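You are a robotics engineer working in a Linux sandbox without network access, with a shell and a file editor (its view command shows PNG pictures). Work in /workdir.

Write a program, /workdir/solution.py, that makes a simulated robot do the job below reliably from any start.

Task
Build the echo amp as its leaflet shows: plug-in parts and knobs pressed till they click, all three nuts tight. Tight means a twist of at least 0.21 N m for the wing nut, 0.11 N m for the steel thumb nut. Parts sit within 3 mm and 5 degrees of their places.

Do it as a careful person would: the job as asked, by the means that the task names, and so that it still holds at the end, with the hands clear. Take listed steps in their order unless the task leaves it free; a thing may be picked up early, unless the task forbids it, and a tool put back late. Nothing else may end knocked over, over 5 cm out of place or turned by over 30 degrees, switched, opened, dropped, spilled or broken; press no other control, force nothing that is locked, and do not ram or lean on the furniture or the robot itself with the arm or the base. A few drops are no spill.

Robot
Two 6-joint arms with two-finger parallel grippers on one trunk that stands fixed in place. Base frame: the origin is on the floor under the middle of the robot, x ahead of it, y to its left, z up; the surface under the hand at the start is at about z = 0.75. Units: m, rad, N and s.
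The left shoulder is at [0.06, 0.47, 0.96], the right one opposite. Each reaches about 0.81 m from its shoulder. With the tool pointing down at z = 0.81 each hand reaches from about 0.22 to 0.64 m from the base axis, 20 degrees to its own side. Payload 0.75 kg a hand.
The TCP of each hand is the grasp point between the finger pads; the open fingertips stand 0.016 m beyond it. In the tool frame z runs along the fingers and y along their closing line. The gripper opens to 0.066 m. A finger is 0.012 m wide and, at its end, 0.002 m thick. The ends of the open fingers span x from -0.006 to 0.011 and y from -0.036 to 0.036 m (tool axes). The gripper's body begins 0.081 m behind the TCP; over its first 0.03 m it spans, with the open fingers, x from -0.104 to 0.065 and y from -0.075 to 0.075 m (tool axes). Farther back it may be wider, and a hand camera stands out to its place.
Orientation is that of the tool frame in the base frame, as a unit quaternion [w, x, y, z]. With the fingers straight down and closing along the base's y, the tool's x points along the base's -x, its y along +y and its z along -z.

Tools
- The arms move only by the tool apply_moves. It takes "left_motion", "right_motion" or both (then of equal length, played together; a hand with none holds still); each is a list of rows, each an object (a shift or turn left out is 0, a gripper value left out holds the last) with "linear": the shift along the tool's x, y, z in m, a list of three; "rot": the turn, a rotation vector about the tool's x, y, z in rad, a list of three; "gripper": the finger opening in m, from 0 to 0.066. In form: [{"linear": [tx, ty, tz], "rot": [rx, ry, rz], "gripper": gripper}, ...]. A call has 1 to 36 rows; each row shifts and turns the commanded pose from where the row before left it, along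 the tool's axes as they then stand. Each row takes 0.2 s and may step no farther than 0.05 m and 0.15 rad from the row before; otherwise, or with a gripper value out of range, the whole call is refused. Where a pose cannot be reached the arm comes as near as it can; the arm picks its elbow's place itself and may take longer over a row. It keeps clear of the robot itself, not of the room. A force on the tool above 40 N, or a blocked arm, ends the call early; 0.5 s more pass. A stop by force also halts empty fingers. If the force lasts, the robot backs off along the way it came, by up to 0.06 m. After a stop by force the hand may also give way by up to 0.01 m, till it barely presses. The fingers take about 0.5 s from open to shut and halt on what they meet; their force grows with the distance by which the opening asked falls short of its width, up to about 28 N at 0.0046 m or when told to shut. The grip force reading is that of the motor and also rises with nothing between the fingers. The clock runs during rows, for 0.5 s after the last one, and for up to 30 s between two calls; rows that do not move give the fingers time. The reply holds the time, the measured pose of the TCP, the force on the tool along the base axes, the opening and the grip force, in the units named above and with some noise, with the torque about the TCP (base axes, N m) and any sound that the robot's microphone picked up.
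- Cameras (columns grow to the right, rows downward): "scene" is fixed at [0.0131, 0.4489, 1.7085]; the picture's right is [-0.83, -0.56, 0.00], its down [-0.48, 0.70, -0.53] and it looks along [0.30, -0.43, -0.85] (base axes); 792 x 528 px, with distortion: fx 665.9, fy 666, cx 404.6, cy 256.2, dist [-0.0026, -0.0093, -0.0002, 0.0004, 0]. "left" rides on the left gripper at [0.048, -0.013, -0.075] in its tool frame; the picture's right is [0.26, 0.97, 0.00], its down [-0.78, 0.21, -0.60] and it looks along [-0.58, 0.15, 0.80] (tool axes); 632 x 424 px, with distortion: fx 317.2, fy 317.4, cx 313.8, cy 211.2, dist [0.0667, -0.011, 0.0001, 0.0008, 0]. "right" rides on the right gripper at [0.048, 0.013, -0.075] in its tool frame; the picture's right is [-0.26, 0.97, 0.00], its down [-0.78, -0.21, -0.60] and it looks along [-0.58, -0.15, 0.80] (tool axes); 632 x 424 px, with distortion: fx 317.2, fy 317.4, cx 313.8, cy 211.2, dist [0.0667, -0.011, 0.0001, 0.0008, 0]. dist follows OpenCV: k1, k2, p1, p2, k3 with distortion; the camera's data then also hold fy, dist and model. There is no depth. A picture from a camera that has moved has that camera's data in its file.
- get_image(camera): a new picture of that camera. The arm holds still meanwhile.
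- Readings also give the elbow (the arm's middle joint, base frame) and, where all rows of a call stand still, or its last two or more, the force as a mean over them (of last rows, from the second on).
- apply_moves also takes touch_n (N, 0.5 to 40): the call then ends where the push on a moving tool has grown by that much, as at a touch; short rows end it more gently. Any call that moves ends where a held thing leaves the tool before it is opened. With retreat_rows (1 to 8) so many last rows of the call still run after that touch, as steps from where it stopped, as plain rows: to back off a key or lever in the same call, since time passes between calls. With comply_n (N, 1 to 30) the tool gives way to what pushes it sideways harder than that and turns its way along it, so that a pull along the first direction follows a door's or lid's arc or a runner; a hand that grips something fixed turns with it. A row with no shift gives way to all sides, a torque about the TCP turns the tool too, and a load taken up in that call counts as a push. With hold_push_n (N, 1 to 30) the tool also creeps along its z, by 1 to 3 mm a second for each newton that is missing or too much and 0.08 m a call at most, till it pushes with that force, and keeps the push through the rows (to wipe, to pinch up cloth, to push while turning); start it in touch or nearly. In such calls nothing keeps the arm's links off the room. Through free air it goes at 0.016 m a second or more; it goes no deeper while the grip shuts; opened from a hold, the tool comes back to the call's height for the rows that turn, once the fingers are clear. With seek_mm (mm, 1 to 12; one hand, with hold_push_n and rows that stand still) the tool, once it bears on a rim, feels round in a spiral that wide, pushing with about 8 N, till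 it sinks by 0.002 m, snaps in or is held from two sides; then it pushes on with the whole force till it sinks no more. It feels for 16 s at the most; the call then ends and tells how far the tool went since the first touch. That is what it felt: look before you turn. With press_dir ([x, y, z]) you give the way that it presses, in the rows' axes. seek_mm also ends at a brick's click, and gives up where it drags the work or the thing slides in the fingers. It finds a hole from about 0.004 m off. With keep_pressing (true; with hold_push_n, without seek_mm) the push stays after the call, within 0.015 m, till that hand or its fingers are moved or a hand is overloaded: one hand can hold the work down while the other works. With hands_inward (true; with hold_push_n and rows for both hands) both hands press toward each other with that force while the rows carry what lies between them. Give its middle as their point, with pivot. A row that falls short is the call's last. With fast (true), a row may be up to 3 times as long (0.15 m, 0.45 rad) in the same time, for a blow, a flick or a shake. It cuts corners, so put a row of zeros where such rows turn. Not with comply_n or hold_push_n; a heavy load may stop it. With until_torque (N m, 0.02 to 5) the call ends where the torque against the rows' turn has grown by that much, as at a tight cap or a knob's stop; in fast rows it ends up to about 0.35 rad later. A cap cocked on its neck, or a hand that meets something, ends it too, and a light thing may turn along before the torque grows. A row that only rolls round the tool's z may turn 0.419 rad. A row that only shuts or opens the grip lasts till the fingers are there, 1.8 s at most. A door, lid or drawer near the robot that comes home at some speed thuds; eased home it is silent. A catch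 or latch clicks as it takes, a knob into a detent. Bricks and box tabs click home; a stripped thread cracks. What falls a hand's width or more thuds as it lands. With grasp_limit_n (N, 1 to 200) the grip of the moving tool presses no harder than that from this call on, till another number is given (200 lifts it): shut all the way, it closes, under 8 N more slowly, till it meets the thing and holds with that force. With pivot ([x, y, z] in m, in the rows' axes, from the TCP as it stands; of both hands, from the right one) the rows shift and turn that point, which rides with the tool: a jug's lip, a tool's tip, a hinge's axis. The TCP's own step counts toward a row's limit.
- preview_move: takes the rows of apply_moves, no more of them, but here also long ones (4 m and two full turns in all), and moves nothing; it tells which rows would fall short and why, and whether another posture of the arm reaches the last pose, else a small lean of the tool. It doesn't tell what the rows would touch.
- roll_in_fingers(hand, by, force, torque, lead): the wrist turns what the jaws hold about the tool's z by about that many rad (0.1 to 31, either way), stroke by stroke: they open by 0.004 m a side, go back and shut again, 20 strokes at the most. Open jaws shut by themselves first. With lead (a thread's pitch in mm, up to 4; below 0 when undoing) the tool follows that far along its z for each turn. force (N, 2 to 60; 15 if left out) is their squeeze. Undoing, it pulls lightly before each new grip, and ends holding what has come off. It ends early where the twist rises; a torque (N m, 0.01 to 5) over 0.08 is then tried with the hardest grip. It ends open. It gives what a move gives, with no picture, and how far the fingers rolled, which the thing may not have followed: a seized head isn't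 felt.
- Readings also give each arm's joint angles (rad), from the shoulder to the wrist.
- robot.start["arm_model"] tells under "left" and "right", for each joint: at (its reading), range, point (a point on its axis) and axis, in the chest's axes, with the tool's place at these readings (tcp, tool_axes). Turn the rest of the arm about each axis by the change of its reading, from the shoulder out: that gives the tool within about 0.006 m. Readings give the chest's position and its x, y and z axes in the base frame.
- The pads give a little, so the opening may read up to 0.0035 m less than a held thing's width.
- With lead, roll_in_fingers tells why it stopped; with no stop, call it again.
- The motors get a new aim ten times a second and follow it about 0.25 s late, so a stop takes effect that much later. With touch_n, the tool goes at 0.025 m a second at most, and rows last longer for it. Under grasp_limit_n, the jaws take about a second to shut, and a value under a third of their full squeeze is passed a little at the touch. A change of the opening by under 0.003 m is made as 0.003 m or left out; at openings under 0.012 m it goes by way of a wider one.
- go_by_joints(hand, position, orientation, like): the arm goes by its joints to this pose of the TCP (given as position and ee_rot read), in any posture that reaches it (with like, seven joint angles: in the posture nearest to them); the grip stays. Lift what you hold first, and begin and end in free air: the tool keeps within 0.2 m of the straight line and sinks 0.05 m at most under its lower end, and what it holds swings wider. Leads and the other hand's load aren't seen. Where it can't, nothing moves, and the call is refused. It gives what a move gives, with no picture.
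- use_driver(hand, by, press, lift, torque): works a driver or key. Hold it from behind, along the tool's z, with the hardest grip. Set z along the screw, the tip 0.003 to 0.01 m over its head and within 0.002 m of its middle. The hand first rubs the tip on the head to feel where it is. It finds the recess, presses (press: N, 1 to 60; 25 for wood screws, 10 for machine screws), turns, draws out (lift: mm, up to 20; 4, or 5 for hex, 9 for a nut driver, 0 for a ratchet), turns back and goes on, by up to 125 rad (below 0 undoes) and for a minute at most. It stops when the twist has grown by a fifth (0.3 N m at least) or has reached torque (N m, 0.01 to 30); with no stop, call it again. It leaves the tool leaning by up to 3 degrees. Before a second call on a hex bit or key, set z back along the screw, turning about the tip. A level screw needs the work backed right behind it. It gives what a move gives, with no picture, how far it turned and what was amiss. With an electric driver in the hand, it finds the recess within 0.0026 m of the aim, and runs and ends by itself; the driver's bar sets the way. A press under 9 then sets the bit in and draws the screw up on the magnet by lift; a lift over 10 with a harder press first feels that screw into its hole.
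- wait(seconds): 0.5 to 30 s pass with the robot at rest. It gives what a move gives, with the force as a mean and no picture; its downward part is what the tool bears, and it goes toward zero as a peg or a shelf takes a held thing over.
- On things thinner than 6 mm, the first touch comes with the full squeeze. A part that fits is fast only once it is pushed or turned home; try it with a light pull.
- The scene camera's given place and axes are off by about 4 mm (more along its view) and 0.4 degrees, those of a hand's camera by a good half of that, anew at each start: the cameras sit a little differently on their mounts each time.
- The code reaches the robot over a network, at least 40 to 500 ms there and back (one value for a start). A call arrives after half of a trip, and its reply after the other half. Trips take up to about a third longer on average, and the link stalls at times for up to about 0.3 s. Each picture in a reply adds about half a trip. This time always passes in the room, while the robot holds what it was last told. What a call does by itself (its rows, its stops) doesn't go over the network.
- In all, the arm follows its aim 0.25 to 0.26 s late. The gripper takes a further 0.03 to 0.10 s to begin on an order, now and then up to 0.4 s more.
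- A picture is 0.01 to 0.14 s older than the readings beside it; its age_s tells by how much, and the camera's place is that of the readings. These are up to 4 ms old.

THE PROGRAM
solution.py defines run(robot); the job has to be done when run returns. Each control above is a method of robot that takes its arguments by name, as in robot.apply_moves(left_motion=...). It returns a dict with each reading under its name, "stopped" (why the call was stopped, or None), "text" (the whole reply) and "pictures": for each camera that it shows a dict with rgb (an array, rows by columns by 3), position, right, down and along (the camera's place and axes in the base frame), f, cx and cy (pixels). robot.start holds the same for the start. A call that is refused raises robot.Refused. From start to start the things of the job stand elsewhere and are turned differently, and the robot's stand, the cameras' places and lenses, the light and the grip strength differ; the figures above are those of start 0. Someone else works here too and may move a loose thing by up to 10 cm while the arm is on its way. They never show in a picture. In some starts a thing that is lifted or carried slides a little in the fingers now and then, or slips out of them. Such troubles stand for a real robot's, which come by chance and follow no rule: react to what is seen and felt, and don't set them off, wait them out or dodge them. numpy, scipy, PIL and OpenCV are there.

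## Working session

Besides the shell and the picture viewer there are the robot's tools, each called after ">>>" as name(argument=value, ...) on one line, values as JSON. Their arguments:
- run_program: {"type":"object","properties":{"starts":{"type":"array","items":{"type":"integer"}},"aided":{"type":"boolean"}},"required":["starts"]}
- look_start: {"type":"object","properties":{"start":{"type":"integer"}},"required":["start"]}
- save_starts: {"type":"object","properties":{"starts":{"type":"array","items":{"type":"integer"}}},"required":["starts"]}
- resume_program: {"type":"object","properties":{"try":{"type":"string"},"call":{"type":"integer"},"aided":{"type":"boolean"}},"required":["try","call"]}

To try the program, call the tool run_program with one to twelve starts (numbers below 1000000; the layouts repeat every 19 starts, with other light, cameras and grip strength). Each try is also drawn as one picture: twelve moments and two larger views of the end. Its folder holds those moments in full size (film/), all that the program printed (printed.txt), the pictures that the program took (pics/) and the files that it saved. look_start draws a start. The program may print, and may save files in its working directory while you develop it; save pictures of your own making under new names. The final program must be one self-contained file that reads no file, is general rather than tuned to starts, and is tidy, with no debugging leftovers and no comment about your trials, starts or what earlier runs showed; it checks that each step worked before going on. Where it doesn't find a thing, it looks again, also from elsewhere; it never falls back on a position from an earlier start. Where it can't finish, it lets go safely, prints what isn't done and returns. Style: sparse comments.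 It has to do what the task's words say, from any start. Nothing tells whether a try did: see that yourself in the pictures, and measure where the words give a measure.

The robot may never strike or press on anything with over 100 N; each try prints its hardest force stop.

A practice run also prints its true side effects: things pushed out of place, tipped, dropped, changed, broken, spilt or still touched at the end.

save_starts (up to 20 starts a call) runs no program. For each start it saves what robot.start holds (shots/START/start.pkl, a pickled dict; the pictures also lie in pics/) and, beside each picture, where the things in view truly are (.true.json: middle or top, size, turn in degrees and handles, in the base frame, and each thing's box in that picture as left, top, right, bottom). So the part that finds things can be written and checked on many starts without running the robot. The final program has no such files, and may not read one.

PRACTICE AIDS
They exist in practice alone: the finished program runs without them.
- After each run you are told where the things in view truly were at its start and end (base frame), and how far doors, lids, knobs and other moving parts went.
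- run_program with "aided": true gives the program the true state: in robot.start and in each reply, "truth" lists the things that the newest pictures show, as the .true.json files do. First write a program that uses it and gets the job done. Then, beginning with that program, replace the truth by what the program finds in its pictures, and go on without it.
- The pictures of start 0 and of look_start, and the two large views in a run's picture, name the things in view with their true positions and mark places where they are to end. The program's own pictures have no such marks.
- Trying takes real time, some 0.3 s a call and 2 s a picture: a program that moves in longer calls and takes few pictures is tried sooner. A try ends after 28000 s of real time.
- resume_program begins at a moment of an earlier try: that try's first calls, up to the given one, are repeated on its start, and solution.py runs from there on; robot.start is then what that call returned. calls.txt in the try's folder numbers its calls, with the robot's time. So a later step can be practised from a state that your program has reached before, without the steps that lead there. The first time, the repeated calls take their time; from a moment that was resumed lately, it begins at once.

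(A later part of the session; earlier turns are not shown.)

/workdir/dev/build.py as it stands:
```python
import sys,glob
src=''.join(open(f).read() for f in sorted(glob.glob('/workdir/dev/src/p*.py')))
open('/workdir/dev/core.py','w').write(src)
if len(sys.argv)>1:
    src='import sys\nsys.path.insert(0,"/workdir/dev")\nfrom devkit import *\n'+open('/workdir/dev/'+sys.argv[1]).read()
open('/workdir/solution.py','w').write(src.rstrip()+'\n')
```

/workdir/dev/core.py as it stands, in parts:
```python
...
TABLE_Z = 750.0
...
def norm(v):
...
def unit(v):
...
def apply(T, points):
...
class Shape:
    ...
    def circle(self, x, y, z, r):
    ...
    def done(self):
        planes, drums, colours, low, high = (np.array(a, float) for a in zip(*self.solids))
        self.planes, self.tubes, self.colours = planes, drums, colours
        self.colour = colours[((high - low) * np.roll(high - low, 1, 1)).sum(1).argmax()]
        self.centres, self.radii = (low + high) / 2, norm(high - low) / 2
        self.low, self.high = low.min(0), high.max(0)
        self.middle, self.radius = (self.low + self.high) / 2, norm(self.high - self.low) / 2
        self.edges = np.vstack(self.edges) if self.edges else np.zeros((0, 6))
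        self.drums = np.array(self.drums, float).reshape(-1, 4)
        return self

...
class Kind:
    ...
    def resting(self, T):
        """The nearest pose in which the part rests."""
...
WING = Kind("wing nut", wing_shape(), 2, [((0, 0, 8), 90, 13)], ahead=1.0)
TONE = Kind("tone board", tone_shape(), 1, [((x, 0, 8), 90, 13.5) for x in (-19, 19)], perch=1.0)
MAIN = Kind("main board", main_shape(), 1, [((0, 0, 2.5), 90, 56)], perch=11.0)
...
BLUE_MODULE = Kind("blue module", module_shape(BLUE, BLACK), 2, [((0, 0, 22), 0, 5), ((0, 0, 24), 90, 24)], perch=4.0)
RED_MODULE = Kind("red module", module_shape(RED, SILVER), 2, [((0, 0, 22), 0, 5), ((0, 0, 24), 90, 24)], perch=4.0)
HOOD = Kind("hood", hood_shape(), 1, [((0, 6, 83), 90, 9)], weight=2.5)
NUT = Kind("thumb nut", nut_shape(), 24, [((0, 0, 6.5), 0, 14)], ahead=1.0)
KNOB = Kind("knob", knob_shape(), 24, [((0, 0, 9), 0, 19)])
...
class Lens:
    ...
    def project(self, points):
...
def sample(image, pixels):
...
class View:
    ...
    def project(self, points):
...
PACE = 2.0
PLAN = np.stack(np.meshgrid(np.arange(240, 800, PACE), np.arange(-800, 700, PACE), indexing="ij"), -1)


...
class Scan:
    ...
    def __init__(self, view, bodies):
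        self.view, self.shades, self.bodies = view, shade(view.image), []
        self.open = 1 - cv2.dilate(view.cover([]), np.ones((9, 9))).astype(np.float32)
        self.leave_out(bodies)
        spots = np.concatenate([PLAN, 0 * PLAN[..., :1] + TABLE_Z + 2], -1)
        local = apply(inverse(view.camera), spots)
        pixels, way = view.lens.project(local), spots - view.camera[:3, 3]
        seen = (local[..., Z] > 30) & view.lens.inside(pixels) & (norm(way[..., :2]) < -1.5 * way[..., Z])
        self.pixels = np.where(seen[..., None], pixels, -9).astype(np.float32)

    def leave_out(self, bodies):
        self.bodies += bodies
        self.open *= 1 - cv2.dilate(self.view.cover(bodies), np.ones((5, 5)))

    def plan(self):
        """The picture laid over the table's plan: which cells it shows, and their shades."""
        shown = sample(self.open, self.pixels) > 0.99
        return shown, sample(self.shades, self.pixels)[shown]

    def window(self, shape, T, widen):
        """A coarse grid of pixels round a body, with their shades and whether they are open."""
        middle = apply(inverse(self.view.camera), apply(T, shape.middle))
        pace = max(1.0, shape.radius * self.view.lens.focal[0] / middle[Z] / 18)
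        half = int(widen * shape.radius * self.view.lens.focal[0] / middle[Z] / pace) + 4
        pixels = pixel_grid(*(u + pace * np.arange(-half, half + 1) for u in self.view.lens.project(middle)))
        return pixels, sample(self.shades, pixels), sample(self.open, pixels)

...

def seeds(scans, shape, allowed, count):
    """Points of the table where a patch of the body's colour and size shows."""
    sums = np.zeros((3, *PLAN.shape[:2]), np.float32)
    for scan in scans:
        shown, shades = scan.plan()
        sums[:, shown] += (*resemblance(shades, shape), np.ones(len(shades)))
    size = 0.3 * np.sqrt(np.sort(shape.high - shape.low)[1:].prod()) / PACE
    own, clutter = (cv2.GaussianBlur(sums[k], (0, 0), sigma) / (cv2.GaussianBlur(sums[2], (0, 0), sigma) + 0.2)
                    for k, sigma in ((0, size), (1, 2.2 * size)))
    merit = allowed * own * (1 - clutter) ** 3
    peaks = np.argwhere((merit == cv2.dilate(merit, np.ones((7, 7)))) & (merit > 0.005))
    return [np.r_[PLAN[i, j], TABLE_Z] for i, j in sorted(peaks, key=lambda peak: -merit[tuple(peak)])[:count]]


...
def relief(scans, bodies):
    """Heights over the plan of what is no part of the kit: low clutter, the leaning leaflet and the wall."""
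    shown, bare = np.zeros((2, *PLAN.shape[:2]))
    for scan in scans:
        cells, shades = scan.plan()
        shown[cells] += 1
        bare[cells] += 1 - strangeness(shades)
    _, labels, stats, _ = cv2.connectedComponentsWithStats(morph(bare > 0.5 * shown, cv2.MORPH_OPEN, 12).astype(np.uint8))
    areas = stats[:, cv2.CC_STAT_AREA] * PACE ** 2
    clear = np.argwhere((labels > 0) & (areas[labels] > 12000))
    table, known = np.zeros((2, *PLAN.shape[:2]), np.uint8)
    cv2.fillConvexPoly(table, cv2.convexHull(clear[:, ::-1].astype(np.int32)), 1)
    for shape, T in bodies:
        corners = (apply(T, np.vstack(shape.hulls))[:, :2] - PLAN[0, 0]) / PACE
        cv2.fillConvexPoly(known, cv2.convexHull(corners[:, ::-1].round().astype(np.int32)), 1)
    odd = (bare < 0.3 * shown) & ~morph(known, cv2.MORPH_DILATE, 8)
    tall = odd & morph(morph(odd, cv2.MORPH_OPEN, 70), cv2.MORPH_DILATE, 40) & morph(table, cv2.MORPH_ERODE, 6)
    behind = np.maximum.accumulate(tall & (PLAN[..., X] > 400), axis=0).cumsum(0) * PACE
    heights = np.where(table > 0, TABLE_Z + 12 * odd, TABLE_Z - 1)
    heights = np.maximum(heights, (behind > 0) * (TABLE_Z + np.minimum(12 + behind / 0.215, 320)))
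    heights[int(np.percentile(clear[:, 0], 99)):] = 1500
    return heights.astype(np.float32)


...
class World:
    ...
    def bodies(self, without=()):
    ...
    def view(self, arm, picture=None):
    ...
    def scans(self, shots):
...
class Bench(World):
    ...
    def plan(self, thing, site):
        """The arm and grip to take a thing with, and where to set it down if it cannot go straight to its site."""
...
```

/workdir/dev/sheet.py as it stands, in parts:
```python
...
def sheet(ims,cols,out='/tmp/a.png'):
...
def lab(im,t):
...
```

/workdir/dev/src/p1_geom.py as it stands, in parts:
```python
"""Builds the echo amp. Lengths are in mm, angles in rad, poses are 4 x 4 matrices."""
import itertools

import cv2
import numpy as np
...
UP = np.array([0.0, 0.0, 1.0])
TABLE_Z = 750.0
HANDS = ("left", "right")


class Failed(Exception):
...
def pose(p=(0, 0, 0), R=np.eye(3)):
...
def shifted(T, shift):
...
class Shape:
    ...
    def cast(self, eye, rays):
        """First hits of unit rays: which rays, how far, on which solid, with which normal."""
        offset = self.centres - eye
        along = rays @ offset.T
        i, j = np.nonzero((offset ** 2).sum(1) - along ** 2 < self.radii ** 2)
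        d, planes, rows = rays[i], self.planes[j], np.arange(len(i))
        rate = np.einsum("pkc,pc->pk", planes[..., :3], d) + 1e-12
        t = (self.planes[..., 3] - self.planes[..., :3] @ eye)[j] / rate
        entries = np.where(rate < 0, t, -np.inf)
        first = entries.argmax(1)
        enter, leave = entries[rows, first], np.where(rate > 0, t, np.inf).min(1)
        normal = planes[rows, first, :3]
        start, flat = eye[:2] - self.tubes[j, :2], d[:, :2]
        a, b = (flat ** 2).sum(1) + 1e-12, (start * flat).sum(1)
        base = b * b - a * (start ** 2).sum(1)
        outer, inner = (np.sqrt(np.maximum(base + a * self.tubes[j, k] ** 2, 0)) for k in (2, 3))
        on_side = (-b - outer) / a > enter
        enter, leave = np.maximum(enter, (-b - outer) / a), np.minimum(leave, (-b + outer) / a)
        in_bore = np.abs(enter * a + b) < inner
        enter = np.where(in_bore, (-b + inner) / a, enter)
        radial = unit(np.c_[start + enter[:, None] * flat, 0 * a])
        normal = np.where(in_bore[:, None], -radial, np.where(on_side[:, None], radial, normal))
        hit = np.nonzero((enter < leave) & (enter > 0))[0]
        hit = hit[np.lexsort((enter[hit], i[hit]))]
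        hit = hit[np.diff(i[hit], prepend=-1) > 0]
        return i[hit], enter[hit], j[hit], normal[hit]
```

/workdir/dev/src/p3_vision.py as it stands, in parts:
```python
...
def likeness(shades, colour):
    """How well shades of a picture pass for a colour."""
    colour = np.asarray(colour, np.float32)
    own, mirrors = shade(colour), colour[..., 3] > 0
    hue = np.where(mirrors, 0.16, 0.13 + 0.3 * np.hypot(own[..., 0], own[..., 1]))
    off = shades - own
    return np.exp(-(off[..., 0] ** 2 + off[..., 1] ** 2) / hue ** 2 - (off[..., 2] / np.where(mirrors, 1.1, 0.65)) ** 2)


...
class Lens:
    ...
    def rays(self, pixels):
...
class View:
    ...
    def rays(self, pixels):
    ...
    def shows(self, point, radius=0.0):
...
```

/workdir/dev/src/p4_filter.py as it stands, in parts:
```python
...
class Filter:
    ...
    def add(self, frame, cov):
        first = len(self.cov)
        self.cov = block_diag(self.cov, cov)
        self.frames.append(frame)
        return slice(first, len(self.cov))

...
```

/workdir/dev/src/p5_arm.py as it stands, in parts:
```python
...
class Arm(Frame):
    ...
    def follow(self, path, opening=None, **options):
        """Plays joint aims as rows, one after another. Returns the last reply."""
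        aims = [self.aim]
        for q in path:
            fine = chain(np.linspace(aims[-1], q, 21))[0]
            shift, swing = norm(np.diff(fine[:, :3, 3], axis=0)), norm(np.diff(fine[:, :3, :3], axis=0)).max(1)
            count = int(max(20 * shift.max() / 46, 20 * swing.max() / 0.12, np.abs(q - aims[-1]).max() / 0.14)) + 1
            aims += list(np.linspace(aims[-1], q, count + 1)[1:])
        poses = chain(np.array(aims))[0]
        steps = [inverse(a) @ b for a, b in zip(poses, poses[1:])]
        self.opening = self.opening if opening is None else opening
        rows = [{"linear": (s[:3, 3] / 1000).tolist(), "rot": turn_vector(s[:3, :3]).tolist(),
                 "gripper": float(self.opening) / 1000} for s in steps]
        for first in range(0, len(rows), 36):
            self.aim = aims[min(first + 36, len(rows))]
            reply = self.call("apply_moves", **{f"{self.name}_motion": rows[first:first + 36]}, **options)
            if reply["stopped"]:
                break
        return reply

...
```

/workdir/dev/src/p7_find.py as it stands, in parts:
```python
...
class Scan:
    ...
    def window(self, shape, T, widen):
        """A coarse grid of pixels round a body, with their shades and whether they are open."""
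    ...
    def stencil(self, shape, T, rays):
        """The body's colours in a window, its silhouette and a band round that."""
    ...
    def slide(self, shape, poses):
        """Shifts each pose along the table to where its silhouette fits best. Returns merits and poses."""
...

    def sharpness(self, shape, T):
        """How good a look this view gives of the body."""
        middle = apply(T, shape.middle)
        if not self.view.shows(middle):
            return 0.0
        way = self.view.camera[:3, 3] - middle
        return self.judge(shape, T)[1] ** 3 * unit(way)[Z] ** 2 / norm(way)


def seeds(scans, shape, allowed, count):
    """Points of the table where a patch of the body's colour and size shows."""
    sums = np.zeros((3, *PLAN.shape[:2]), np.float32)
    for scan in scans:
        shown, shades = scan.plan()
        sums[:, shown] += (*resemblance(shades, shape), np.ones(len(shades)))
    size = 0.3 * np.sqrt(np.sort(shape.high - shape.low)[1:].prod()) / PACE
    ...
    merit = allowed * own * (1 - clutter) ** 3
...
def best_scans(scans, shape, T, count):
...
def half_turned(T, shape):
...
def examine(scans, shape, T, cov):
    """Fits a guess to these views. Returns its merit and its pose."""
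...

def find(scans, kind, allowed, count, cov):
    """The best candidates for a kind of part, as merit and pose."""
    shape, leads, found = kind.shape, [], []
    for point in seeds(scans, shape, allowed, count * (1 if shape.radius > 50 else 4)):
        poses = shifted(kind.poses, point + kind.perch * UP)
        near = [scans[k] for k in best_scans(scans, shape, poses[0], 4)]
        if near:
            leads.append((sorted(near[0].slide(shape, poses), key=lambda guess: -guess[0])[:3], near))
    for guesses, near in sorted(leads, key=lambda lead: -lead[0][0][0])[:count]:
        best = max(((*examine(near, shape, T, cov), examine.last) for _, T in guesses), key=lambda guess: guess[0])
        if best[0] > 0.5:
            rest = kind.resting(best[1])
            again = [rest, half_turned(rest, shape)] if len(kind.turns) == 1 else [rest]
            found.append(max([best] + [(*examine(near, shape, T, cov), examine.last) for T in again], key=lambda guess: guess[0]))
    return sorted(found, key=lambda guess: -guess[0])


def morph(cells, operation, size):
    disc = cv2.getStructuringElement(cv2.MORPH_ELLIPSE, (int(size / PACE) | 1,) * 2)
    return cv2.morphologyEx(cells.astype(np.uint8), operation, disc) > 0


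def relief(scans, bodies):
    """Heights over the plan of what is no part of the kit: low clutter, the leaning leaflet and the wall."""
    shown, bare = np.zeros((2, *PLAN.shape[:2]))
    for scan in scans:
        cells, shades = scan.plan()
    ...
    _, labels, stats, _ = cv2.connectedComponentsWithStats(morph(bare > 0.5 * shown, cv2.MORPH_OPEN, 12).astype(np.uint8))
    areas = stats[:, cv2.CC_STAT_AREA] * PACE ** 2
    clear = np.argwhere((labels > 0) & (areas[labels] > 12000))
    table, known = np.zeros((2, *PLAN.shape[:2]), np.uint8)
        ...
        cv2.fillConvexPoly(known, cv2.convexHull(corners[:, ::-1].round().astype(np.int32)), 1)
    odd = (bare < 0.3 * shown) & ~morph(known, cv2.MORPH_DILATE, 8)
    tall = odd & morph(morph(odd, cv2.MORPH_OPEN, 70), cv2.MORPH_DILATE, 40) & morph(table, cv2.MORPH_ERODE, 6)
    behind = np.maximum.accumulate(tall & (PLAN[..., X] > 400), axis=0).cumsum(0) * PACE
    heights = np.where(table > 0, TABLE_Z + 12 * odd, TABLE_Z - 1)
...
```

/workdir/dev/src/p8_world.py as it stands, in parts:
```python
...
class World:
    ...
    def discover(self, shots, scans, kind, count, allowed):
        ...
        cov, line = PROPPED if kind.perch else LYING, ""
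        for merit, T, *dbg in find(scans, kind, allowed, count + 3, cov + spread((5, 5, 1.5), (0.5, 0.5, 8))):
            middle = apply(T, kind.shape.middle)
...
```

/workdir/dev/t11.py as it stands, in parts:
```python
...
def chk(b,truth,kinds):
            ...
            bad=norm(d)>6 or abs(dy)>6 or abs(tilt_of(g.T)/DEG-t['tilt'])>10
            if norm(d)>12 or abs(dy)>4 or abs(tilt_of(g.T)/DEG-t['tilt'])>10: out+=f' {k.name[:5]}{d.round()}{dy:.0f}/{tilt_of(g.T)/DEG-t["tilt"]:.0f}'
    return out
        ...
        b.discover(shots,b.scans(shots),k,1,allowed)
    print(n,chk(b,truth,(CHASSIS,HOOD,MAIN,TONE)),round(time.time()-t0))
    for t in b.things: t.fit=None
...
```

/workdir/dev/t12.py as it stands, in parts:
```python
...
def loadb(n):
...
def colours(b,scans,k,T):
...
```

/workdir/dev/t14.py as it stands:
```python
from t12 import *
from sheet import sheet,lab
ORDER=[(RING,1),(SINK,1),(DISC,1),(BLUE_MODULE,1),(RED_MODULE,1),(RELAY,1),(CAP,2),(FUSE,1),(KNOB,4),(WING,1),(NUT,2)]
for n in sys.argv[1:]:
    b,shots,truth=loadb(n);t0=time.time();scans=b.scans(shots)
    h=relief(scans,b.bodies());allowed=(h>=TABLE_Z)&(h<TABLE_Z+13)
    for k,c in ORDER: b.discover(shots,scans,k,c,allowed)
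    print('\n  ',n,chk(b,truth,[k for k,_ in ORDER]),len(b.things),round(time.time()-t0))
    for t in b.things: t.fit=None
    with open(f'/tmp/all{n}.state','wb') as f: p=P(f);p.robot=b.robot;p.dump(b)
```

```bash
cd /workdir/dev; sed -i "s/'knobs',\[t.place\[:2\].round().tolist() for t in b.all_of(KNOB)\]/len(b.things)/; s/print(n,chk/print('\\\\n  ',n,chk/" t14.py; (python3 t14.py 19 20 21 22 23 24 26 > /tmp/o1 2>&1 &  python3 t14.py 31 32 33 34 35 37 > /tmp/o2 2>&1; wait); cat /tmp/o1 /tmp/o2 | cut -c1-300
```

```text
|ring 1.46*|heat 0.92* 0.75 0.69 0.55|clam 1.02* 0.66 0.59 0.51|blue 1.00* 0.51|red  1.06*|rela 1.52* 0.53|capa 1.37* 1.31* 0.60|fuse 1.67*|knob 1.57* 0.74 0.70 0.57|wing 1.05* 0.88 0.87 0.74|thum 1.47* 1.37* 1.20 1.01 0.89
   19  heat [-269.  234.    0.]-54/0 clamp[ 271. -237.    0.]0/0 capac[ 1. -2. -0.]-14/0 wing [  222. -1071.    -1.]13/0 17 19
|ring 1.41*|heat 1.64* 0.89 0.70 0.67|clam 1.80* 0.80 0.78 0.71|blue|red  1.21*|rela 1.60* 0.57|capa 1.39* 1.30* 0.64|fuse 1.65*|knob 1.54* 1.53* 1.49* 0.88* 0.76|wing 1.16* 1.00 0.90 0.90|thum 1.49* 1.48* 1.26 0.93 0.85
   20  blue  MISSING wing [ 372. -942.   -0.]31/0 19 20
|ring 1.41*|heat 1.66* 0.91 0.72 0.58|clam 1.68* 0.79 0.74 0.64|blue 1.24*|red  1.06*|rela 1.52* 0.61|capa 1.35* 1.34* 0.81|fuse 1.45*|knob 1.54* 1.54* 1.49* 1.49* 0.88 0.59 0.53|wing 0.92* 0.90 0.80 0.70|thum 1.42* 1.26* 0.89 0.89 0.75
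   21  wing [  28. -830.   -1.]-44/0 thumb[-311.  -40.    0.]0/0 20 21
|ring 1.41*|heat 1.63* 0.91 0.70 0.60|clam 1.74* 0.82 0.65 0.57|blue 1.06*|red  1.09*|rela 1.55* 0.51|capa 1.41* 1.25*|fuse 1.54*|knob 1.43* 1.42* 0.82* 0.69 0.54 0.53|wing 0.94* 0.91 0.87 0.84|thum 1.26* 1.18* 1.05 0.96 0.91
   22  wing [  101. -1053.    -1.]53/0 19 21
|ring 1.40*|heat 1.67* 1.04 0.87 0.66|clam 1.71* 0.81 0.62 0.61|blue 1.03* 0.52|red  1.02*|rela 1.41* 0.68|capa 1.36* 1.30* 0.61|fuse 1.32*|knob 1.50* 1.46* 0.90* 0.70 0.52 0.52|wing 0.98* 0.98 0.95 0.87|thum 1.33* 1.28* 1.00 0.98 0.97
   23  capac[-5.  1. -0.]38/0 wing [-208. -879.   -1.]1/0 19 22
|ring 1.38*|heat 1.62* 0.92 0.85 0.80|clam 1.71* 0.83 0.74 0.73|blue 1.02*|red  1.22*|rela 1.57*|capa 1.44* 1.26* 0.61|fuse 1.15*|knob 1.54* 1.52* 1.51* 0.80 0.76 0.55|wing 1.03* 1.01 0.78 0.63|thum 1.53* 1.43* 0.89 0.86 0.62
   24  wing [ -57. -722.   -1.]-1/0 19 20
|ring 1.34*|heat 1.54* 1.00 0.72 0.70|clam 1.71* 0.70 0.60 0.53|blue 1.25*|red  1.04*|rela 1.63* 0.56|capa 1.39* 1.37* 0.69 0.63|fuse 1.60*|knob 1.49* 1.49* 0.83* 0.58 0.54|wing 1.07* 1.04 0.99 0.97|thum 1.06* 1.00* 0.97 0.93 0.54
   26  heat [ 8. 10. -0.]1/0 relay[8. 9. 0.]1/0 capac[ 8.  8. -0.]4/-0 wing [  83. -604.   -0.]2/0 thumb[  30. -472.    0.]0/0 thumb[-188. -370.    0.]0/0 19 19
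|ring 1.35*|heat 1.54* 0.88 0.78 0.63|clam 1.71* 0.84 0.62 0.59|blue 1.09*|red  1.10*|rela 1.35* 0.83|capa 1.37* 1.31*|fuse 0.56|knob 1.58* 1.50* 1.46* 0.75 0.75 0.57 0.51|wing 1.03* 0.94 0.91 0.72|thum 1.55* 1.47* 0.96 0.79 0.73
   31  fuse MISSING wing [   48. -1013.    -0.]-83/0 18 19
|ring 1.43*|heat 1.61* 0.88 0.66 0.58|clam 1.48* 0.68 0.63 0.56|blue|red  0.99*|rela 1.37* 0.56|capa 1.22* 1.20* 0.64|fuse 1.32*|knob 1.60* 1.59* 1.52* 0.75|wing 0.97* 0.94 0.88 0.77|thum 1.42* 1.19* 1.17 1.12 0.99
   32  blue  MISSING wing [ 327. -858.   -0.]41/0 18 20
|ring 1.43*|heat 1.58* 0.95 0.79 0.66|clam 1.57* 0.85 0.83 0.60|blue 1.12* 0.66 0.54|red  1.13*|rela 1.54* 0.70|capa 1.41* 1.34*|fuse 1.60*|knob 1.47* 1.42* 1.40* 0.63 0.56 0.54|wing 1.07* 0.97 0.95 0.85|thum 1.57* 1.17* 0.92 0.86 0.81
   33  wing [ 341. -845.   -0.]38/0 thumb[-231.  269.   -0.]0/0 19 21
|ring 1.41*|heat 1.56* 0.85 0.79 0.65|clam 1.71* 0.70 0.60 0.54|blue 1.20*|red |rela 1.57* 0.70|capa 1.36* 1.33* 0.55|fuse 1.58*|knob 1.54* 1.52* 1.48* 0.87*|wing 1.07* 1.06 0.87 0.82|thum 1.49* 1.42* 1.02 1.02 0.93
   34  red m MISSING wing [  184. -1055.    -1.]-50/0 19 19
|ring 1.37*|heat 1.65* 0.81 0.79 0.60|clam 1.75* 0.80 0.60|blue 1.26*|red  1.03*|rela 1.56*|capa 1.37* 1.36* 0.65|fuse 1.44*|knob 1.50* 0.91* 0.72|wing 1.04* 0.98 0.95 0.85|thum 1.38* 1.29* 0.66
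   35  wing [-204. -897.   -1.]66/0 18 20
|ring 1.42*|heat 1.66* 0.98 0.90 0.82|clam 1.71* 0.74 0.61|blue 1.01*|red  1.11*|rela 1.50* 0.52|capa 1.39* 1.36* 0.68|fuse 1.43*|knob 1.50* 1.49* 0.74 0.73 0.68 0.67|wing 1.06* 0.95 0.88 0.83|thum 1.40* 1.16* 0.88 0.85 0.78
   37  relay[ 8. 10.  0.]1/0 knob[-256.  -78.    0.]0/0 wing [ 364. -885.   -1.]-35/0 thumb[-59.  55.   0.]0/0 thumb[ 7. 11.  0.]0/0 18 20
```

```bash
cd /workdir/dev; cat > t16.py <<'E'
from t12 import *
from sheet import sheet,lab
ims=[]
for n,name in zip(sys.argv[1::2],sys.argv[2::2]):
    b,shots,truth=loadb(n);scans=b.scans(shots);k=KINDS[name]
    h=relief(scans,b.bodies());allowed=(h>=TABLE_Z)&(h<TABLE_Z+13)
    acc=np.zeros(PLAN.shape[:2]+(4,))
    for sc in scans:
        shown,_=sc.plan();acc[shown]+=np.c_[sample(sc.view.image,sc.pixels)[shown],np.ones(shown.sum())]
    im=np.clip(acc[...,2::-1]/(acc[...,3:]+1e-6),0,255).astype(np.uint8);im[~allowed]//=2
    im=im[::-1,::-1].copy();H,W=im.shape[:2]
    for i,p in enumerate(seeds(scans,k.shape,allowed,30)):
        c=(p[:2]-PLAN[0,0])/PACE;q=(W-1-int(c[1]),H-1-int(c[0]));cv2.circle(im,q,1,(0,0,255),-1);cv2.putText(im,str(i),(q[0]+4,q[1]),0,.35,(255,0,0),1)
    ims.append(lab(im,n+name))
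sheet(ims,2)
E
python3 t16.py 33 "wing nut" 35 knob 31 fuse 37 knob 22 hood 34 "red module"
```

```text
(no output)
```

View /tmp/a.png

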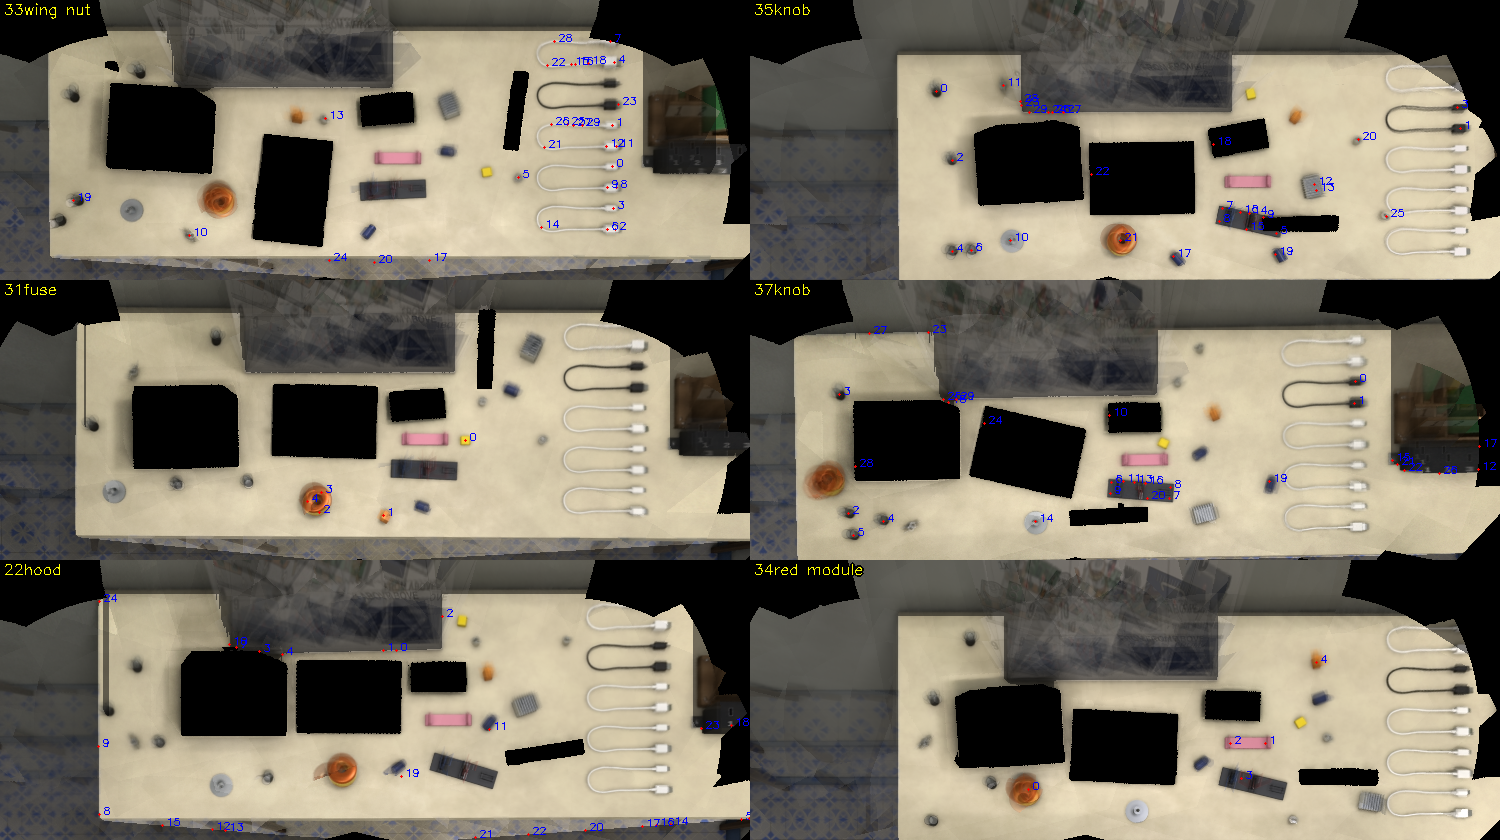

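```bash
cd /workdir/dev; python3 - <<'E'
s=open('src/p7_find.py').read()
a=s.index('def find(');b=s.index('def morph')
s=s[:a]+'''def find(scans, kind, allowed, count, cov):
    """The best candidates for a kind of part, as merit and pose."""
    shape, leads, found = kind.shape, [], []

    def best_of(near, poses):
        return max(((*examine(near, shape, T, cov), examine.last) for T in poses), key=first)

    for point in seeds(scans, shape, allowed, count if shape.radius > 50 else 4 * count + 4):
        poses = shifted(kind.poses, point + kind.perch * UP)
        near = [scans[k] for k in best_scans(scans, shape, poses[0], 4)]
        guesses = [sorted(scan.slide(shape, poses), key=first, reverse=True)[:3] for scan in near[:2]]
        if guesses and max(guess[0][0] for guess in guesses) > 0.05:
            leads.append((best_of(near, [guess[0][1] for guess in guesses])[0], near, [T for _, T in sum(guesses, [])]))
    for _, near, poses in sorted(leads, key=first, reverse=True)[:count]:
        best = best_of(near, poses)
        for _ in range(3 if best[0] > 0.5 else 0):
            rest = kind.resting(best[1])
            near = [scans[k] for k in best_scans(scans, shape, rest, 4)] or near
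            before, best = best[0], best_of(near, [rest, half_turned(rest, shape)] if len(kind.turns) == 1 else [rest])
            if best[0] < before + 0.04:
                break
        found.append(best)
    return sorted(found, key=first, reverse=True)


'''+s[b:]
s=s.replace("clear = np.argwhere((labels > 0) & (areas[labels] > 12000))","clear = np.argwhere((labels > 0) & (areas[labels] > 0.15 * areas[1:].max()))").replace("areas = stats[:, cv2.CC_STAT_AREA] * PACE ** 2","areas = stats[:, cv2.CC_STAT_AREA]")
s=s.replace("""    odd = (bare < 0.3 * shown) & ~morph(known, cv2.MORPH_DILATE, 8)
    tall = odd & morph(morph(odd, cv2.MORPH_OPEN, 70), cv2.MORPH_DILATE, 40) & morph(table, cv2.MORPH_ERODE, 6)
""","""    odd = (bare < 0.3 * shown) & (table > 0) & ~morph(known, cv2.MORPH_DILATE, 8)
    tall = odd & morph(morph(odd, cv2.MORPH_OPEN, 66), cv2.MORPH_DILATE, 30)
""")
open('src/p7_find.py','w').write(s)
s=open('src/p1_geom.py').read()
s=s.replace("import itertools\n","import itertools\nfrom operator import itemgetter\n").replace('HANDS = ("left", "right")\n','HANDS = ("left", "right")\nfirst = itemgetter(0)\n')
s=s.replace("first = entries.argmax(1)","face = entries.argmax(1)").replace("entries[rows, first]","entries[rows, face]").replace("planes[rows, first, :3]","planes[rows, face, :3]")
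open('src/p1_geom.py','w').write(s)
s=open('src/p4_filter.py').read()
s=s.replace("first = len(self.cov)","start = len(self.cov)").replace("slice(first, len","slice(start, len")
open('src/p4_filter.py','w').write(s)
s=open('src/p5_arm.py').read()
s=s.replace("for first in range(0, len(rows), 36)","for k in range(0, len(rows), 36)").replace("min(first + 36","min(k + 36").replace("rows[first:first + 36]","rows[k:k + 36]")
open('src/p5_arm.py','w').write(s)
s=open('src/p8_world.py').read()
s=s.replace("count + 3, cov","count + 2, cov")
open('src/p8_world.py','w').write(s)
E
python3 build.py; (python3 t11.py 22 > /tmp/o1 2>&1 &  python3 t11.py 23 > /tmp/o2 2>&1; wait); cat /tmp/o1 /tmp/o2 | cut -c1-170;  (python3 t14.py 20 21 22 23 24 26 > /tmp/o1 2>&1 &  python3 t14.py 31 32 33 34 35 37 > /tmp/o2 2>&1; wait); cat /tmp/o1 /tmp/o2 | cut -c1-300
```

```text
|hood 1.37* 0.44 0.21|main 1.28*|tone 1.20* 0.18 0.1822  28
|hood 1.53* 0.47 0.28|main 1.31* 0.18|tone 1.25* 0.2123  24
|ring 1.40* 0.17 0.17|heat 1.64* 0.89 0.78|clam 1.79* 0.79 0.71|blue 1.12* 0.49 0.45|red  1.20*|rela 1.60* 0.57|capa 1.39* 1.29* 0.75 0.55|fuse 1.65*|knob 1.53* 1.53* 1.52* 1.50* 0.88 0.75|wing 1.38* 1.05 1.02|thum 1.48* 1.47* 0.91 0.80
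   20  20 42
|ring 1.41* 0.23 0.21|heat 1.66* 0.94 0.73|clam 1.68* 0.69 0.66|blue 1.24* 0.47|red  1.06*|rela 1.52* 0.61 0.23|capa 1.34* 1.34* 0.71 0.65|fuse 1.45*|knob 1.54* 1.53* 1.49* 1.49* 0.80 0.51|wing 1.36* 1.04 0.93|thum 1.42* 1.14* 0.93 0.88
   21  20 37
|ring 1.41* 0.19 0.14|heat 1.57* 0.89 0.74|clam 1.74* 0.79 0.71|blue 1.11* 0.45 0.37|red  1.09*|rela 1.55* 0.50 0.50|capa 1.41* 1.25* 0.64 0.55|fuse 1.54*|knob 1.50* 1.49* 1.43* 1.41* 0.80 0.54|wing 1.23* 1.02 0.97|thum 1.26* 1.18* 0.94 0.89
   22  20 39
|ring 1.41* 0.19 0.08|heat 1.67* 1.00 0.73|clam 1.70* 0.81 0.78|blue 1.04* 0.50 0.44|red  1.19*|rela 1.41* 0.40|capa 1.36* 1.30* 0.57 0.44|fuse 1.32*|knob 1.59* 1.51* 1.50* 1.43* 0.89 0.69|wing 1.26* 1.02 1.00|thum 1.33* 1.28* 1.06 0.94
   23  capac[-4.  0. -0.]38/-0 20 44
|ring 1.38* 0.13 0.13|heat 1.57* 0.94 0.90|clam 1.71* 0.78 0.71|blue 1.03* 0.47 0.44|red  1.23*|rela 1.57* 0.52|capa 1.44* 1.26* 0.64 0.45|fuse 1.15*|knob 1.54* 1.52* 1.51* 1.50* 0.75 0.74|wing 1.34* 1.06 0.98|thum 1.53* 1.42* 0.96 0.73
   24  20 41
|ring 1.33* 0.22 0.12|heat 1.54* 0.92 0.91|clam 1.71* 0.83 0.68|blue 1.25* 0.47 0.38|red  1.04*|rela 1.62* 0.42 0.39|capa 1.39* 1.39* 0.64 0.60|fuse 1.60*|knob 1.52* 1.49* 1.49* 1.41* 0.82 0.65|wing 1.17* 1.08 1.04|thum 1.60* 0.99* 0.98 0.94
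   26  heat [ 8.  9. -0.]1/0 relay[8. 9. 0.]1/0 capac[ 8.  8. -0.]4/-0 thumb[-214.  108.    0.]0/0 20 42
|ring 1.33* 0.11 0.10|heat 1.54* 1.01 0.69|clam 1.71* 0.80 0.65|blue 1.09* 0.48 0.45|red  1.18*|rela 1.33* 0.83|capa 1.32* 1.31* 0.59 0.47|fuse 1.53*|knob 1.58* 1.55* 1.49* 1.45* 0.75 0.75|wing 1.16* 1.01 0.98|thum 1.55* 1.47* 0.88 0.74
   31  20 40
|ring 1.43* 0.16|heat 1.56* 0.88 0.53|clam 1.48* 0.71 0.71|blue 1.12* 0.34 0.30|red  0.97*|rela 1.36* 0.56|capa 1.23* 1.22* 0.65 0.53|fuse 1.32*|knob 1.60* 1.59* 1.54* 1.52* 0.75 0.68|wing 1.40* 0.99 0.97|thum 1.41* 1.19* 1.12 0.92
   32  20 39
|ring 1.43* 0.22 0.11|heat 1.59* 0.96 0.77|clam 1.57* 0.85 0.82|blue 1.14* 0.67 0.55|red  1.10*|rela 1.54* 0.45|capa 1.41* 1.34* 0.61 0.52|fuse 1.60*|knob 1.47* 1.42* 1.41* 1.40* 0.68 0.62|wing 1.36* 1.07 1.03|thum 1.57* 0.94* 0.88 0.76
   33  thumb[-116. -386.    0.]0/0 20 40
|ring 1.40* 0.15|heat 1.54* 0.79 0.67|clam 1.71* 0.81 0.74|blue 1.19* 0.49 0.48|red |rela 1.57* 0.67|capa 1.37* 1.33* 0.70 0.55|fuse 1.58*|knob 1.54* 1.53* 1.52* 1.48* 0.87 0.80|wing 1.36* 1.07 0.96|thum 1.49* 1.40* 1.02 1.01
   34  red m MISSING 19 41
|ring 1.36* 0.11|heat 1.65* 0.81 0.78|clam 1.75* 0.80 0.74|blue 1.29* 0.58 0.49|red  1.14*|rela 1.56* 0.46|capa 1.37* 1.35* 0.72 -0.00|fuse 1.44*|knob 1.54* 1.52* 1.49* 1.44* 0.90 0.68|wing 1.09* 0.98 0.80|thum 1.38* 1.29* 1.05 1.04
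   35  wing [-129. -886.   -1.]73/0 20 42
|ring 1.42* 0.12 0.10|heat 1.65* 0.99 0.90|clam 1.71* 0.77 0.75|blue 0.99* 0.47 0.38|red  1.10*|rela 1.50* 0.52|capa 1.39* 1.36* 0.63 0.61|fuse 1.42*|knob 1.50* 1.49* 1.46* 1.43* 0.73 0.70|wing 1.27* 1.06 1.00|thum 1.40* 0.98* 0.88 0.85
   37  relay[ 8. 10.  0.]1/0 thumb[-58.  55.   0.]0/0 thumb[ 8. 11.  0.]0/0 20 38
```

```bash
cd /workdir/dev; python3 - <<'E'
s=open('src/p3_vision.py').read()
s=s.replace("""    return np.exp(-(off[..., 0] ** 2 + off[..., 1] ** 2) / hue ** 2 - (off[..., 2] / np.where(mirrors, 1.1, 0.65)) ** 2)
""","""    light = np.where(mirrors, np.where(off[..., 2] > 0, 0.2, 1.1), 0.65)
    return np.exp(-(off[..., 0] ** 2 + off[..., 1] ** 2) / hue ** 2 - (off[..., 2] / light) ** 2)
""")
open('src/p3_vision.py','w').write(s)
s=open('src/p7_find.py').read()
a=s.index('    def sharpness');b=s.index('def seeds')
s=s[:a]+'''    def sharpness(self, shape, T):
        """How good a look this view gives of the body."""
        middle = apply(T, shape.middle)
        if not self.view.shows(middle):
            return 0.0
        pixels, _, shown = self.window(shape, T, 1.05)
        inside = self.stencil(shape, T, self.view.rays(pixels))[1]
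        in_sight, size = (inside * shown).sum() / (inside.sum() + 1), np.sqrt(inside.sum()) * norm(pixels[0, 1] - pixels[0, 0])
        return in_sight ** 3 * size * unit(self.view.camera[:3, 3] - middle)[Z]


'''+s[b:]
s=s.replace("> 0.05:\n            leads","> 0:\n            leads")
open('src/p7_find.py','w').write(s)
E
sed -i 's/if norm(d)>12 or abs(dy)>4/if norm(d)>15 or abs(dy)>5/' t11.py
python3 build.py; (python3 t14.py 20 21 22 23 24 26 > /tmp/o1 2>&1 &  python3 t14.py 31 32 33 34 35 37 > /tmp/o2 2>&1; wait); cat /tmp/o1 /tmp/o2 | sed 's/|ring[^|]*//; s/|clam[^|]*//;s/|rela[^|]*//' | cut -c1-300
```

```text
|heat 1.47* 0.86 0.70|blue 1.15* 0.62 0.61|red  1.20* 0.39 0.31|capa 1.39* 1.30* 0.74 0.55|fuse 1.65*|knob 1.53* 1.53* 1.50* 1.47* 0.76 0.71|wing 1.38* 0.81 0.80|thum 1.36* 1.31* 0.79 0.77
   20  20 45
|heat 1.53* 0.86 0.73|blue 1.24* 0.47|red  1.10* 0.40 0.31|capa 1.34* 1.34* 0.72 0.65|fuse 1.45* 0.33 0.09|knob 1.54* 1.51* 1.49* 1.38* 0.88 0.51|wing 1.27* 0.79 0.68|thum 1.24* 1.11* 0.71 0.67
   21  20 42
|heat 1.57* 0.72 0.70|blue 1.00* 0.45 0.29|red  1.04* 0.26|capa 1.39* 1.25* 0.63 0.55|fuse 1.55* 0.23 0.22|knob 1.50* 1.48* 1.43* 1.41* 0.80 0.58|wing 1.22* 0.82 0.79|thum 1.25* 1.20* 0.85 0.80
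   22  20 42
|heat 1.65* 0.83 0.80|blue 1.07* 0.63 0.60|red  1.12* 0.37 0.28|capa 1.36* 1.30* 0.75 0.71|fuse 1.32* 0.21 0.20|knob 1.58* 1.51* 1.50* 1.45* 0.89 0.66|wing 1.25* 0.94 0.90|thum 1.31* 1.28* 0.82 0.76
   23  capac[-4.  0. -0.]38/-0 20 48
|heat 1.47* 0.89 0.80|blue 1.02* 0.49 0.47|red  1.11* 0.41 0.29|capa 1.44* 1.26* 0.61 0.46|fuse 1.16*|knob 1.54* 1.52* 1.51* 1.50* 0.75 0.74|wing 1.31* 0.86 0.76|thum 1.26* 1.12* 0.82 0.79
   24  20 46
|heat 1.53* 0.70 0.59|blue 1.24* 0.44 0.38|red  1.00* 0.32 0.28|capa 1.39* 1.39* 0.66 0.64|fuse 1.59*|knob 1.52* 1.49* 1.49* 1.41* 0.82 0.63|wing 1.16* 0.92 0.79|thum 1.20* 1.17* 0.81 0.70
   26  20 43
|heat 1.54* 0.78 0.67|blue 1.07* 0.48 0.45|red  1.15* 0.44 0.25|capa 1.33* 1.32* 0.59 0.49|fuse 1.53*|knob 1.52* 1.50* 1.46* 1.45* 0.75 0.75|wing 1.16* 0.79 0.76|thum 1.29* 1.28* 0.72 0.72
   31  20 43
|heat 1.49* 0.89 0.70|blue 0.44 0.42 0.34|red  0.98* 0.25 0.23|capa 1.24* 1.22* 0.63 0.56|fuse 1.32*|knob 1.60* 1.59* 1.52* 1.46* 0.75 0.63|wing 1.38* 0.84 0.76|thum 1.27* 1.25* 0.79 0.59
   32  blue  MISSING 19 47
|heat 1.59* 0.99 0.71|blue 1.08* 0.64 0.55|red  1.09* 0.48|capa 1.41* 1.39* 0.63 0.59|fuse 1.60*|knob 1.46* 1.41* 1.38* 1.37* 0.68 0.62|wing 1.25* 0.85 0.79|thum 1.40* 1.31* 0.68 0.63
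   33  20 44
|heat 1.48* 0.74 0.50|blue 1.19* 0.64 0.53|red  0.60 0.37 0.31|capa 1.37* 1.33* 0.75 0.66|fuse 1.59*|knob 1.53* 1.52* 1.50* 1.48* 0.87 0.71|wing 1.36* 0.87 0.75|thum 1.41* 1.23* 0.72 0.59
   34  red m MISSING 19 47
|heat 1.62* 0.67 0.53|blue 1.31* 0.60 0.49|red  1.12* 0.30|capa 1.37* 1.36* 0.78 0.76|fuse 1.43*|knob 1.53* 1.48* 1.45* 1.45* 0.90 0.68|wing 1.07* 0.90 0.63|thum 1.35* 1.21* 0.76 0.60
   35  20 51
|heat 1.33* 0.80 0.64|blue 1.02* 0.47 0.46|red  1.04* 0.48 0.37|capa 1.39* 1.36* 0.63 0.63|fuse 1.43* 0.02|knob 1.49* 1.47* 1.46* 1.43* 0.73 0.70|wing 1.10* 0.94 0.80|thum 1.39* 1.09* 0.85 0.77
   37  20 41
```

```bash
cd /workdir/dev; python3 t15.py "blue module,red module" 32 34; cp /tmp/a.png /tmp/b.png; python3 t15.py capacitor 23; python3 -c "
import cv2,numpy as np
a=cv2.imread('/tmp/a.png');b=cv2.imread('/tmp/b.png');a=cv2.copyMakeBorder(a,0,0,0,b.shape[1]-a.shape[1],0);cv2.imwrite('/tmp/a.png',np.vstack([b,a]))"
```

```text
32 blue module rank [] truth merit 1.12 [0.47 0.71 2.95] [ 1. -2.  0.] slide [(0.21, 1, -4, 0), (0.19, 1, 11, 0), (0.17, 1, -19, 0), (0.15, 2, 26, 0)]
32 red module rank [(1, 18)] truth merit 1.0 [0.38 0.67 3.7 ] [ 1. -1. -1.] slide [(0.17, 2, -4, 0), (0.16, 2, 11, 0), (0.15, 3, -19, 0), (0.13, 2, 26, 0)]
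34 blue module rank [(2, 8)] truth merit 1.17 [0.42 0.79 3.98] [-0.  1. -2.] slide [(0.11, 2, -2, 0), (0.09, 2, 13, 0), (0.09, 3, -17, 0), (0.07, 5, 28, 0)]
34 red module rank [] truth merit 1.08 [0.41 0.7  3.56] [-1.  2. -0.] slide [(0.24, 1, -2, 0), (0.22, 1, 13, 0), (0.22, 2, -17, 0), (0.19, 2, -32, 0)]
23 capacitor rank [(0, 3)] truth merit 0.66 [0.3  0.37 3.84] [-4.  3. -0.] slide [(0.43, 3, 42, 90), (0.41, 7, 27, 90), (0.41, 7, 42, 90), (0.41, 6, 27, 90)]
23 capacitor rank [(1, 4)] truth merit 1.35 [0.44 0.96 3.99] [-4.  0. -1.] slide [(0.47, 1, 0, 90), (0.45, 1, 15, 90), (0.44, 2, -15, 90), (0.44, 6, -45, 0)]
```

View /tmp/a.png

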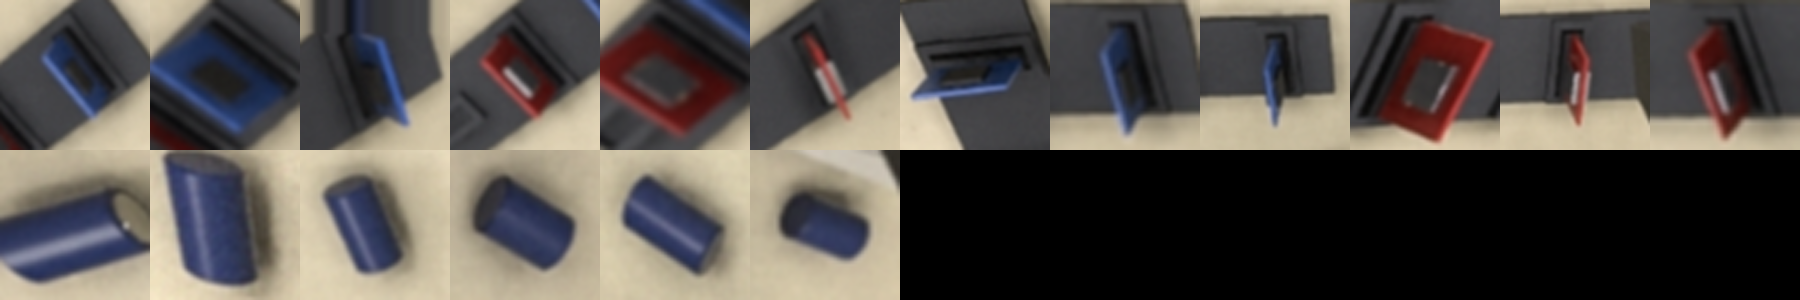

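```bash
cd /workdir/dev; python3 - <<'E'
s=open('src/p7_find.py').read()
a=s.index('        spots = np.concatenate([PLAN');b=s.index('    def leave_out')
s=s[:a]+'\n'+s[b:]
a=s.index('    def plan(');b=s.index('    def window')
s=s[:a]+'''    def plan(self, height):
        """The picture laid over the table's plan at this height: which cells it shows, and their shades."""
        camera, lens = np.float32(self.view.camera), self.view.lens
        drop, way = camera[Z, 3] - np.float32(TABLE_Z + height), PLAN - camera[:2, 3]
        local = way @ camera[:2, :3] - drop * camera[Z, :3]
        steep = way[..., X] ** 2 + way[..., Y] ** 2 < (1.5 * drop) ** 2
        seen = steep & (np.maximum(np.abs(local[..., X]), 1.5 * np.abs(local[..., Y])) < 1.1 * local[..., Z])
        pixels = np.full(PLAN.shape, -9, np.float32)
        pixels[seen] = lens.project(local[seen])
        shown = sample(self.open, pixels) > 0.99
        return shown, sample(self.shades, pixels)[shown]

'''+s[b:]
s=s.replace('indexing="ij"), -1)\n','indexing="ij"), -1).astype(np.float32)\n')
s=s.replace("def seeds(scans, shape, allowed, count):","def seeds(scans, kind, allowed, count):").replace("""    sums = np.zeros((3, *PLAN.shape[:2]), np.float32)
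    for scan in scans:
        shown, shades = scan.plan()""","""    shape, sums = kind.shape, np.zeros((3, *PLAN.shape[:2]), np.float32)
    for scan in scans:
        shown, shades = scan.plan(kind.perch + apply(kind.rests[-1], shape.heart)[Z])""")
s=s.replace("cells, shades = scan.plan()","cells, shades = scan.plan(2)").replace("seeds(scans, shape, allowed","seeds(scans, kind, allowed")
open('src/p7_find.py','w').write(s)
s=open('src/p1_geom.py').read()
s=s.replace("""        self.colour = colours[((high - low) * np.roll(high - low, 1, 1)).sum(1).argmax()]
        self.centres, self.radii = (low + high) / 2, norm(high - low) / 2
""","""        self.centres, self.radii = (low + high) / 2, norm(high - low) / 2
        largest = ((high - low) * np.roll(high - low, 1, 1)).sum(1).argmax()
        self.colour, self.heart = colours[largest], self.centres[largest]
""")
open('src/p1_geom.py','w').write(s)
E
sed -i 's/seeds(scans,k.shape/seeds(scans,k/' t15.py t16.py t12.py
python3 build.py; python3 -c "
from core import *
for k in (BLUE_MODULE,RED_MODULE,KNOB,WING,NUT,HOOD,TONE,MAIN): print(k.name,k.shape.colour,k.shape.heart)"; python3 t15.py "blue module,red module" 32 34 20 26 | cut -c1-70
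```

```text
blue module [ 60. 110. 210.   0.] [ 0.  0. 20.]
red module [205.  60.  52.   0.] [ 0.  0. 20.]
knob [45. 44. 44.  0.] [0.  0.  7.4]
wing nut [175. 175. 172.   1.] [0.  0.  4.5]
thumb nut [175. 175. 172.   1.] [0. 0. 5.]
hood [ 52.  66. 125.   0.] [ 0.  0. 27.]
tone board [185. 125.  60.   0.] [0.  0.  0.8]
main board [ 52. 105.  67.   0.] [0.  0.  0.8]
32 blue module rank [(0, 5)] truth merit 1.12 [0.47 0.71 2.95] [ 1. -2
32 red module rank [(0, 7)] truth merit 1.0 [0.38 0.67 3.7 ] [ 1. -1. 
34 blue module rank [(2, 2)] truth merit 1.17 [0.42 0.79 3.98] [-0.  1
34 red module rank [(0, 4)] truth merit 1.08 [0.41 0.7  3.56] [-1.  2.
20 blue module rank [(4, 4)] truth merit 1.1 [0.44 0.7  3.87] [-2. -2.
20 red module rank [(2, 4)] truth merit 1.19 [0.4  0.83 3.99] [-2. -2.
26 blue module rank [(2, 6)] truth merit 1.21 [0.49 0.77 3.98] [5. 6. 
26 red module rank [(1, 4)] truth merit 0.86 [0.31 0.58 3.22] [-2.  5.
```

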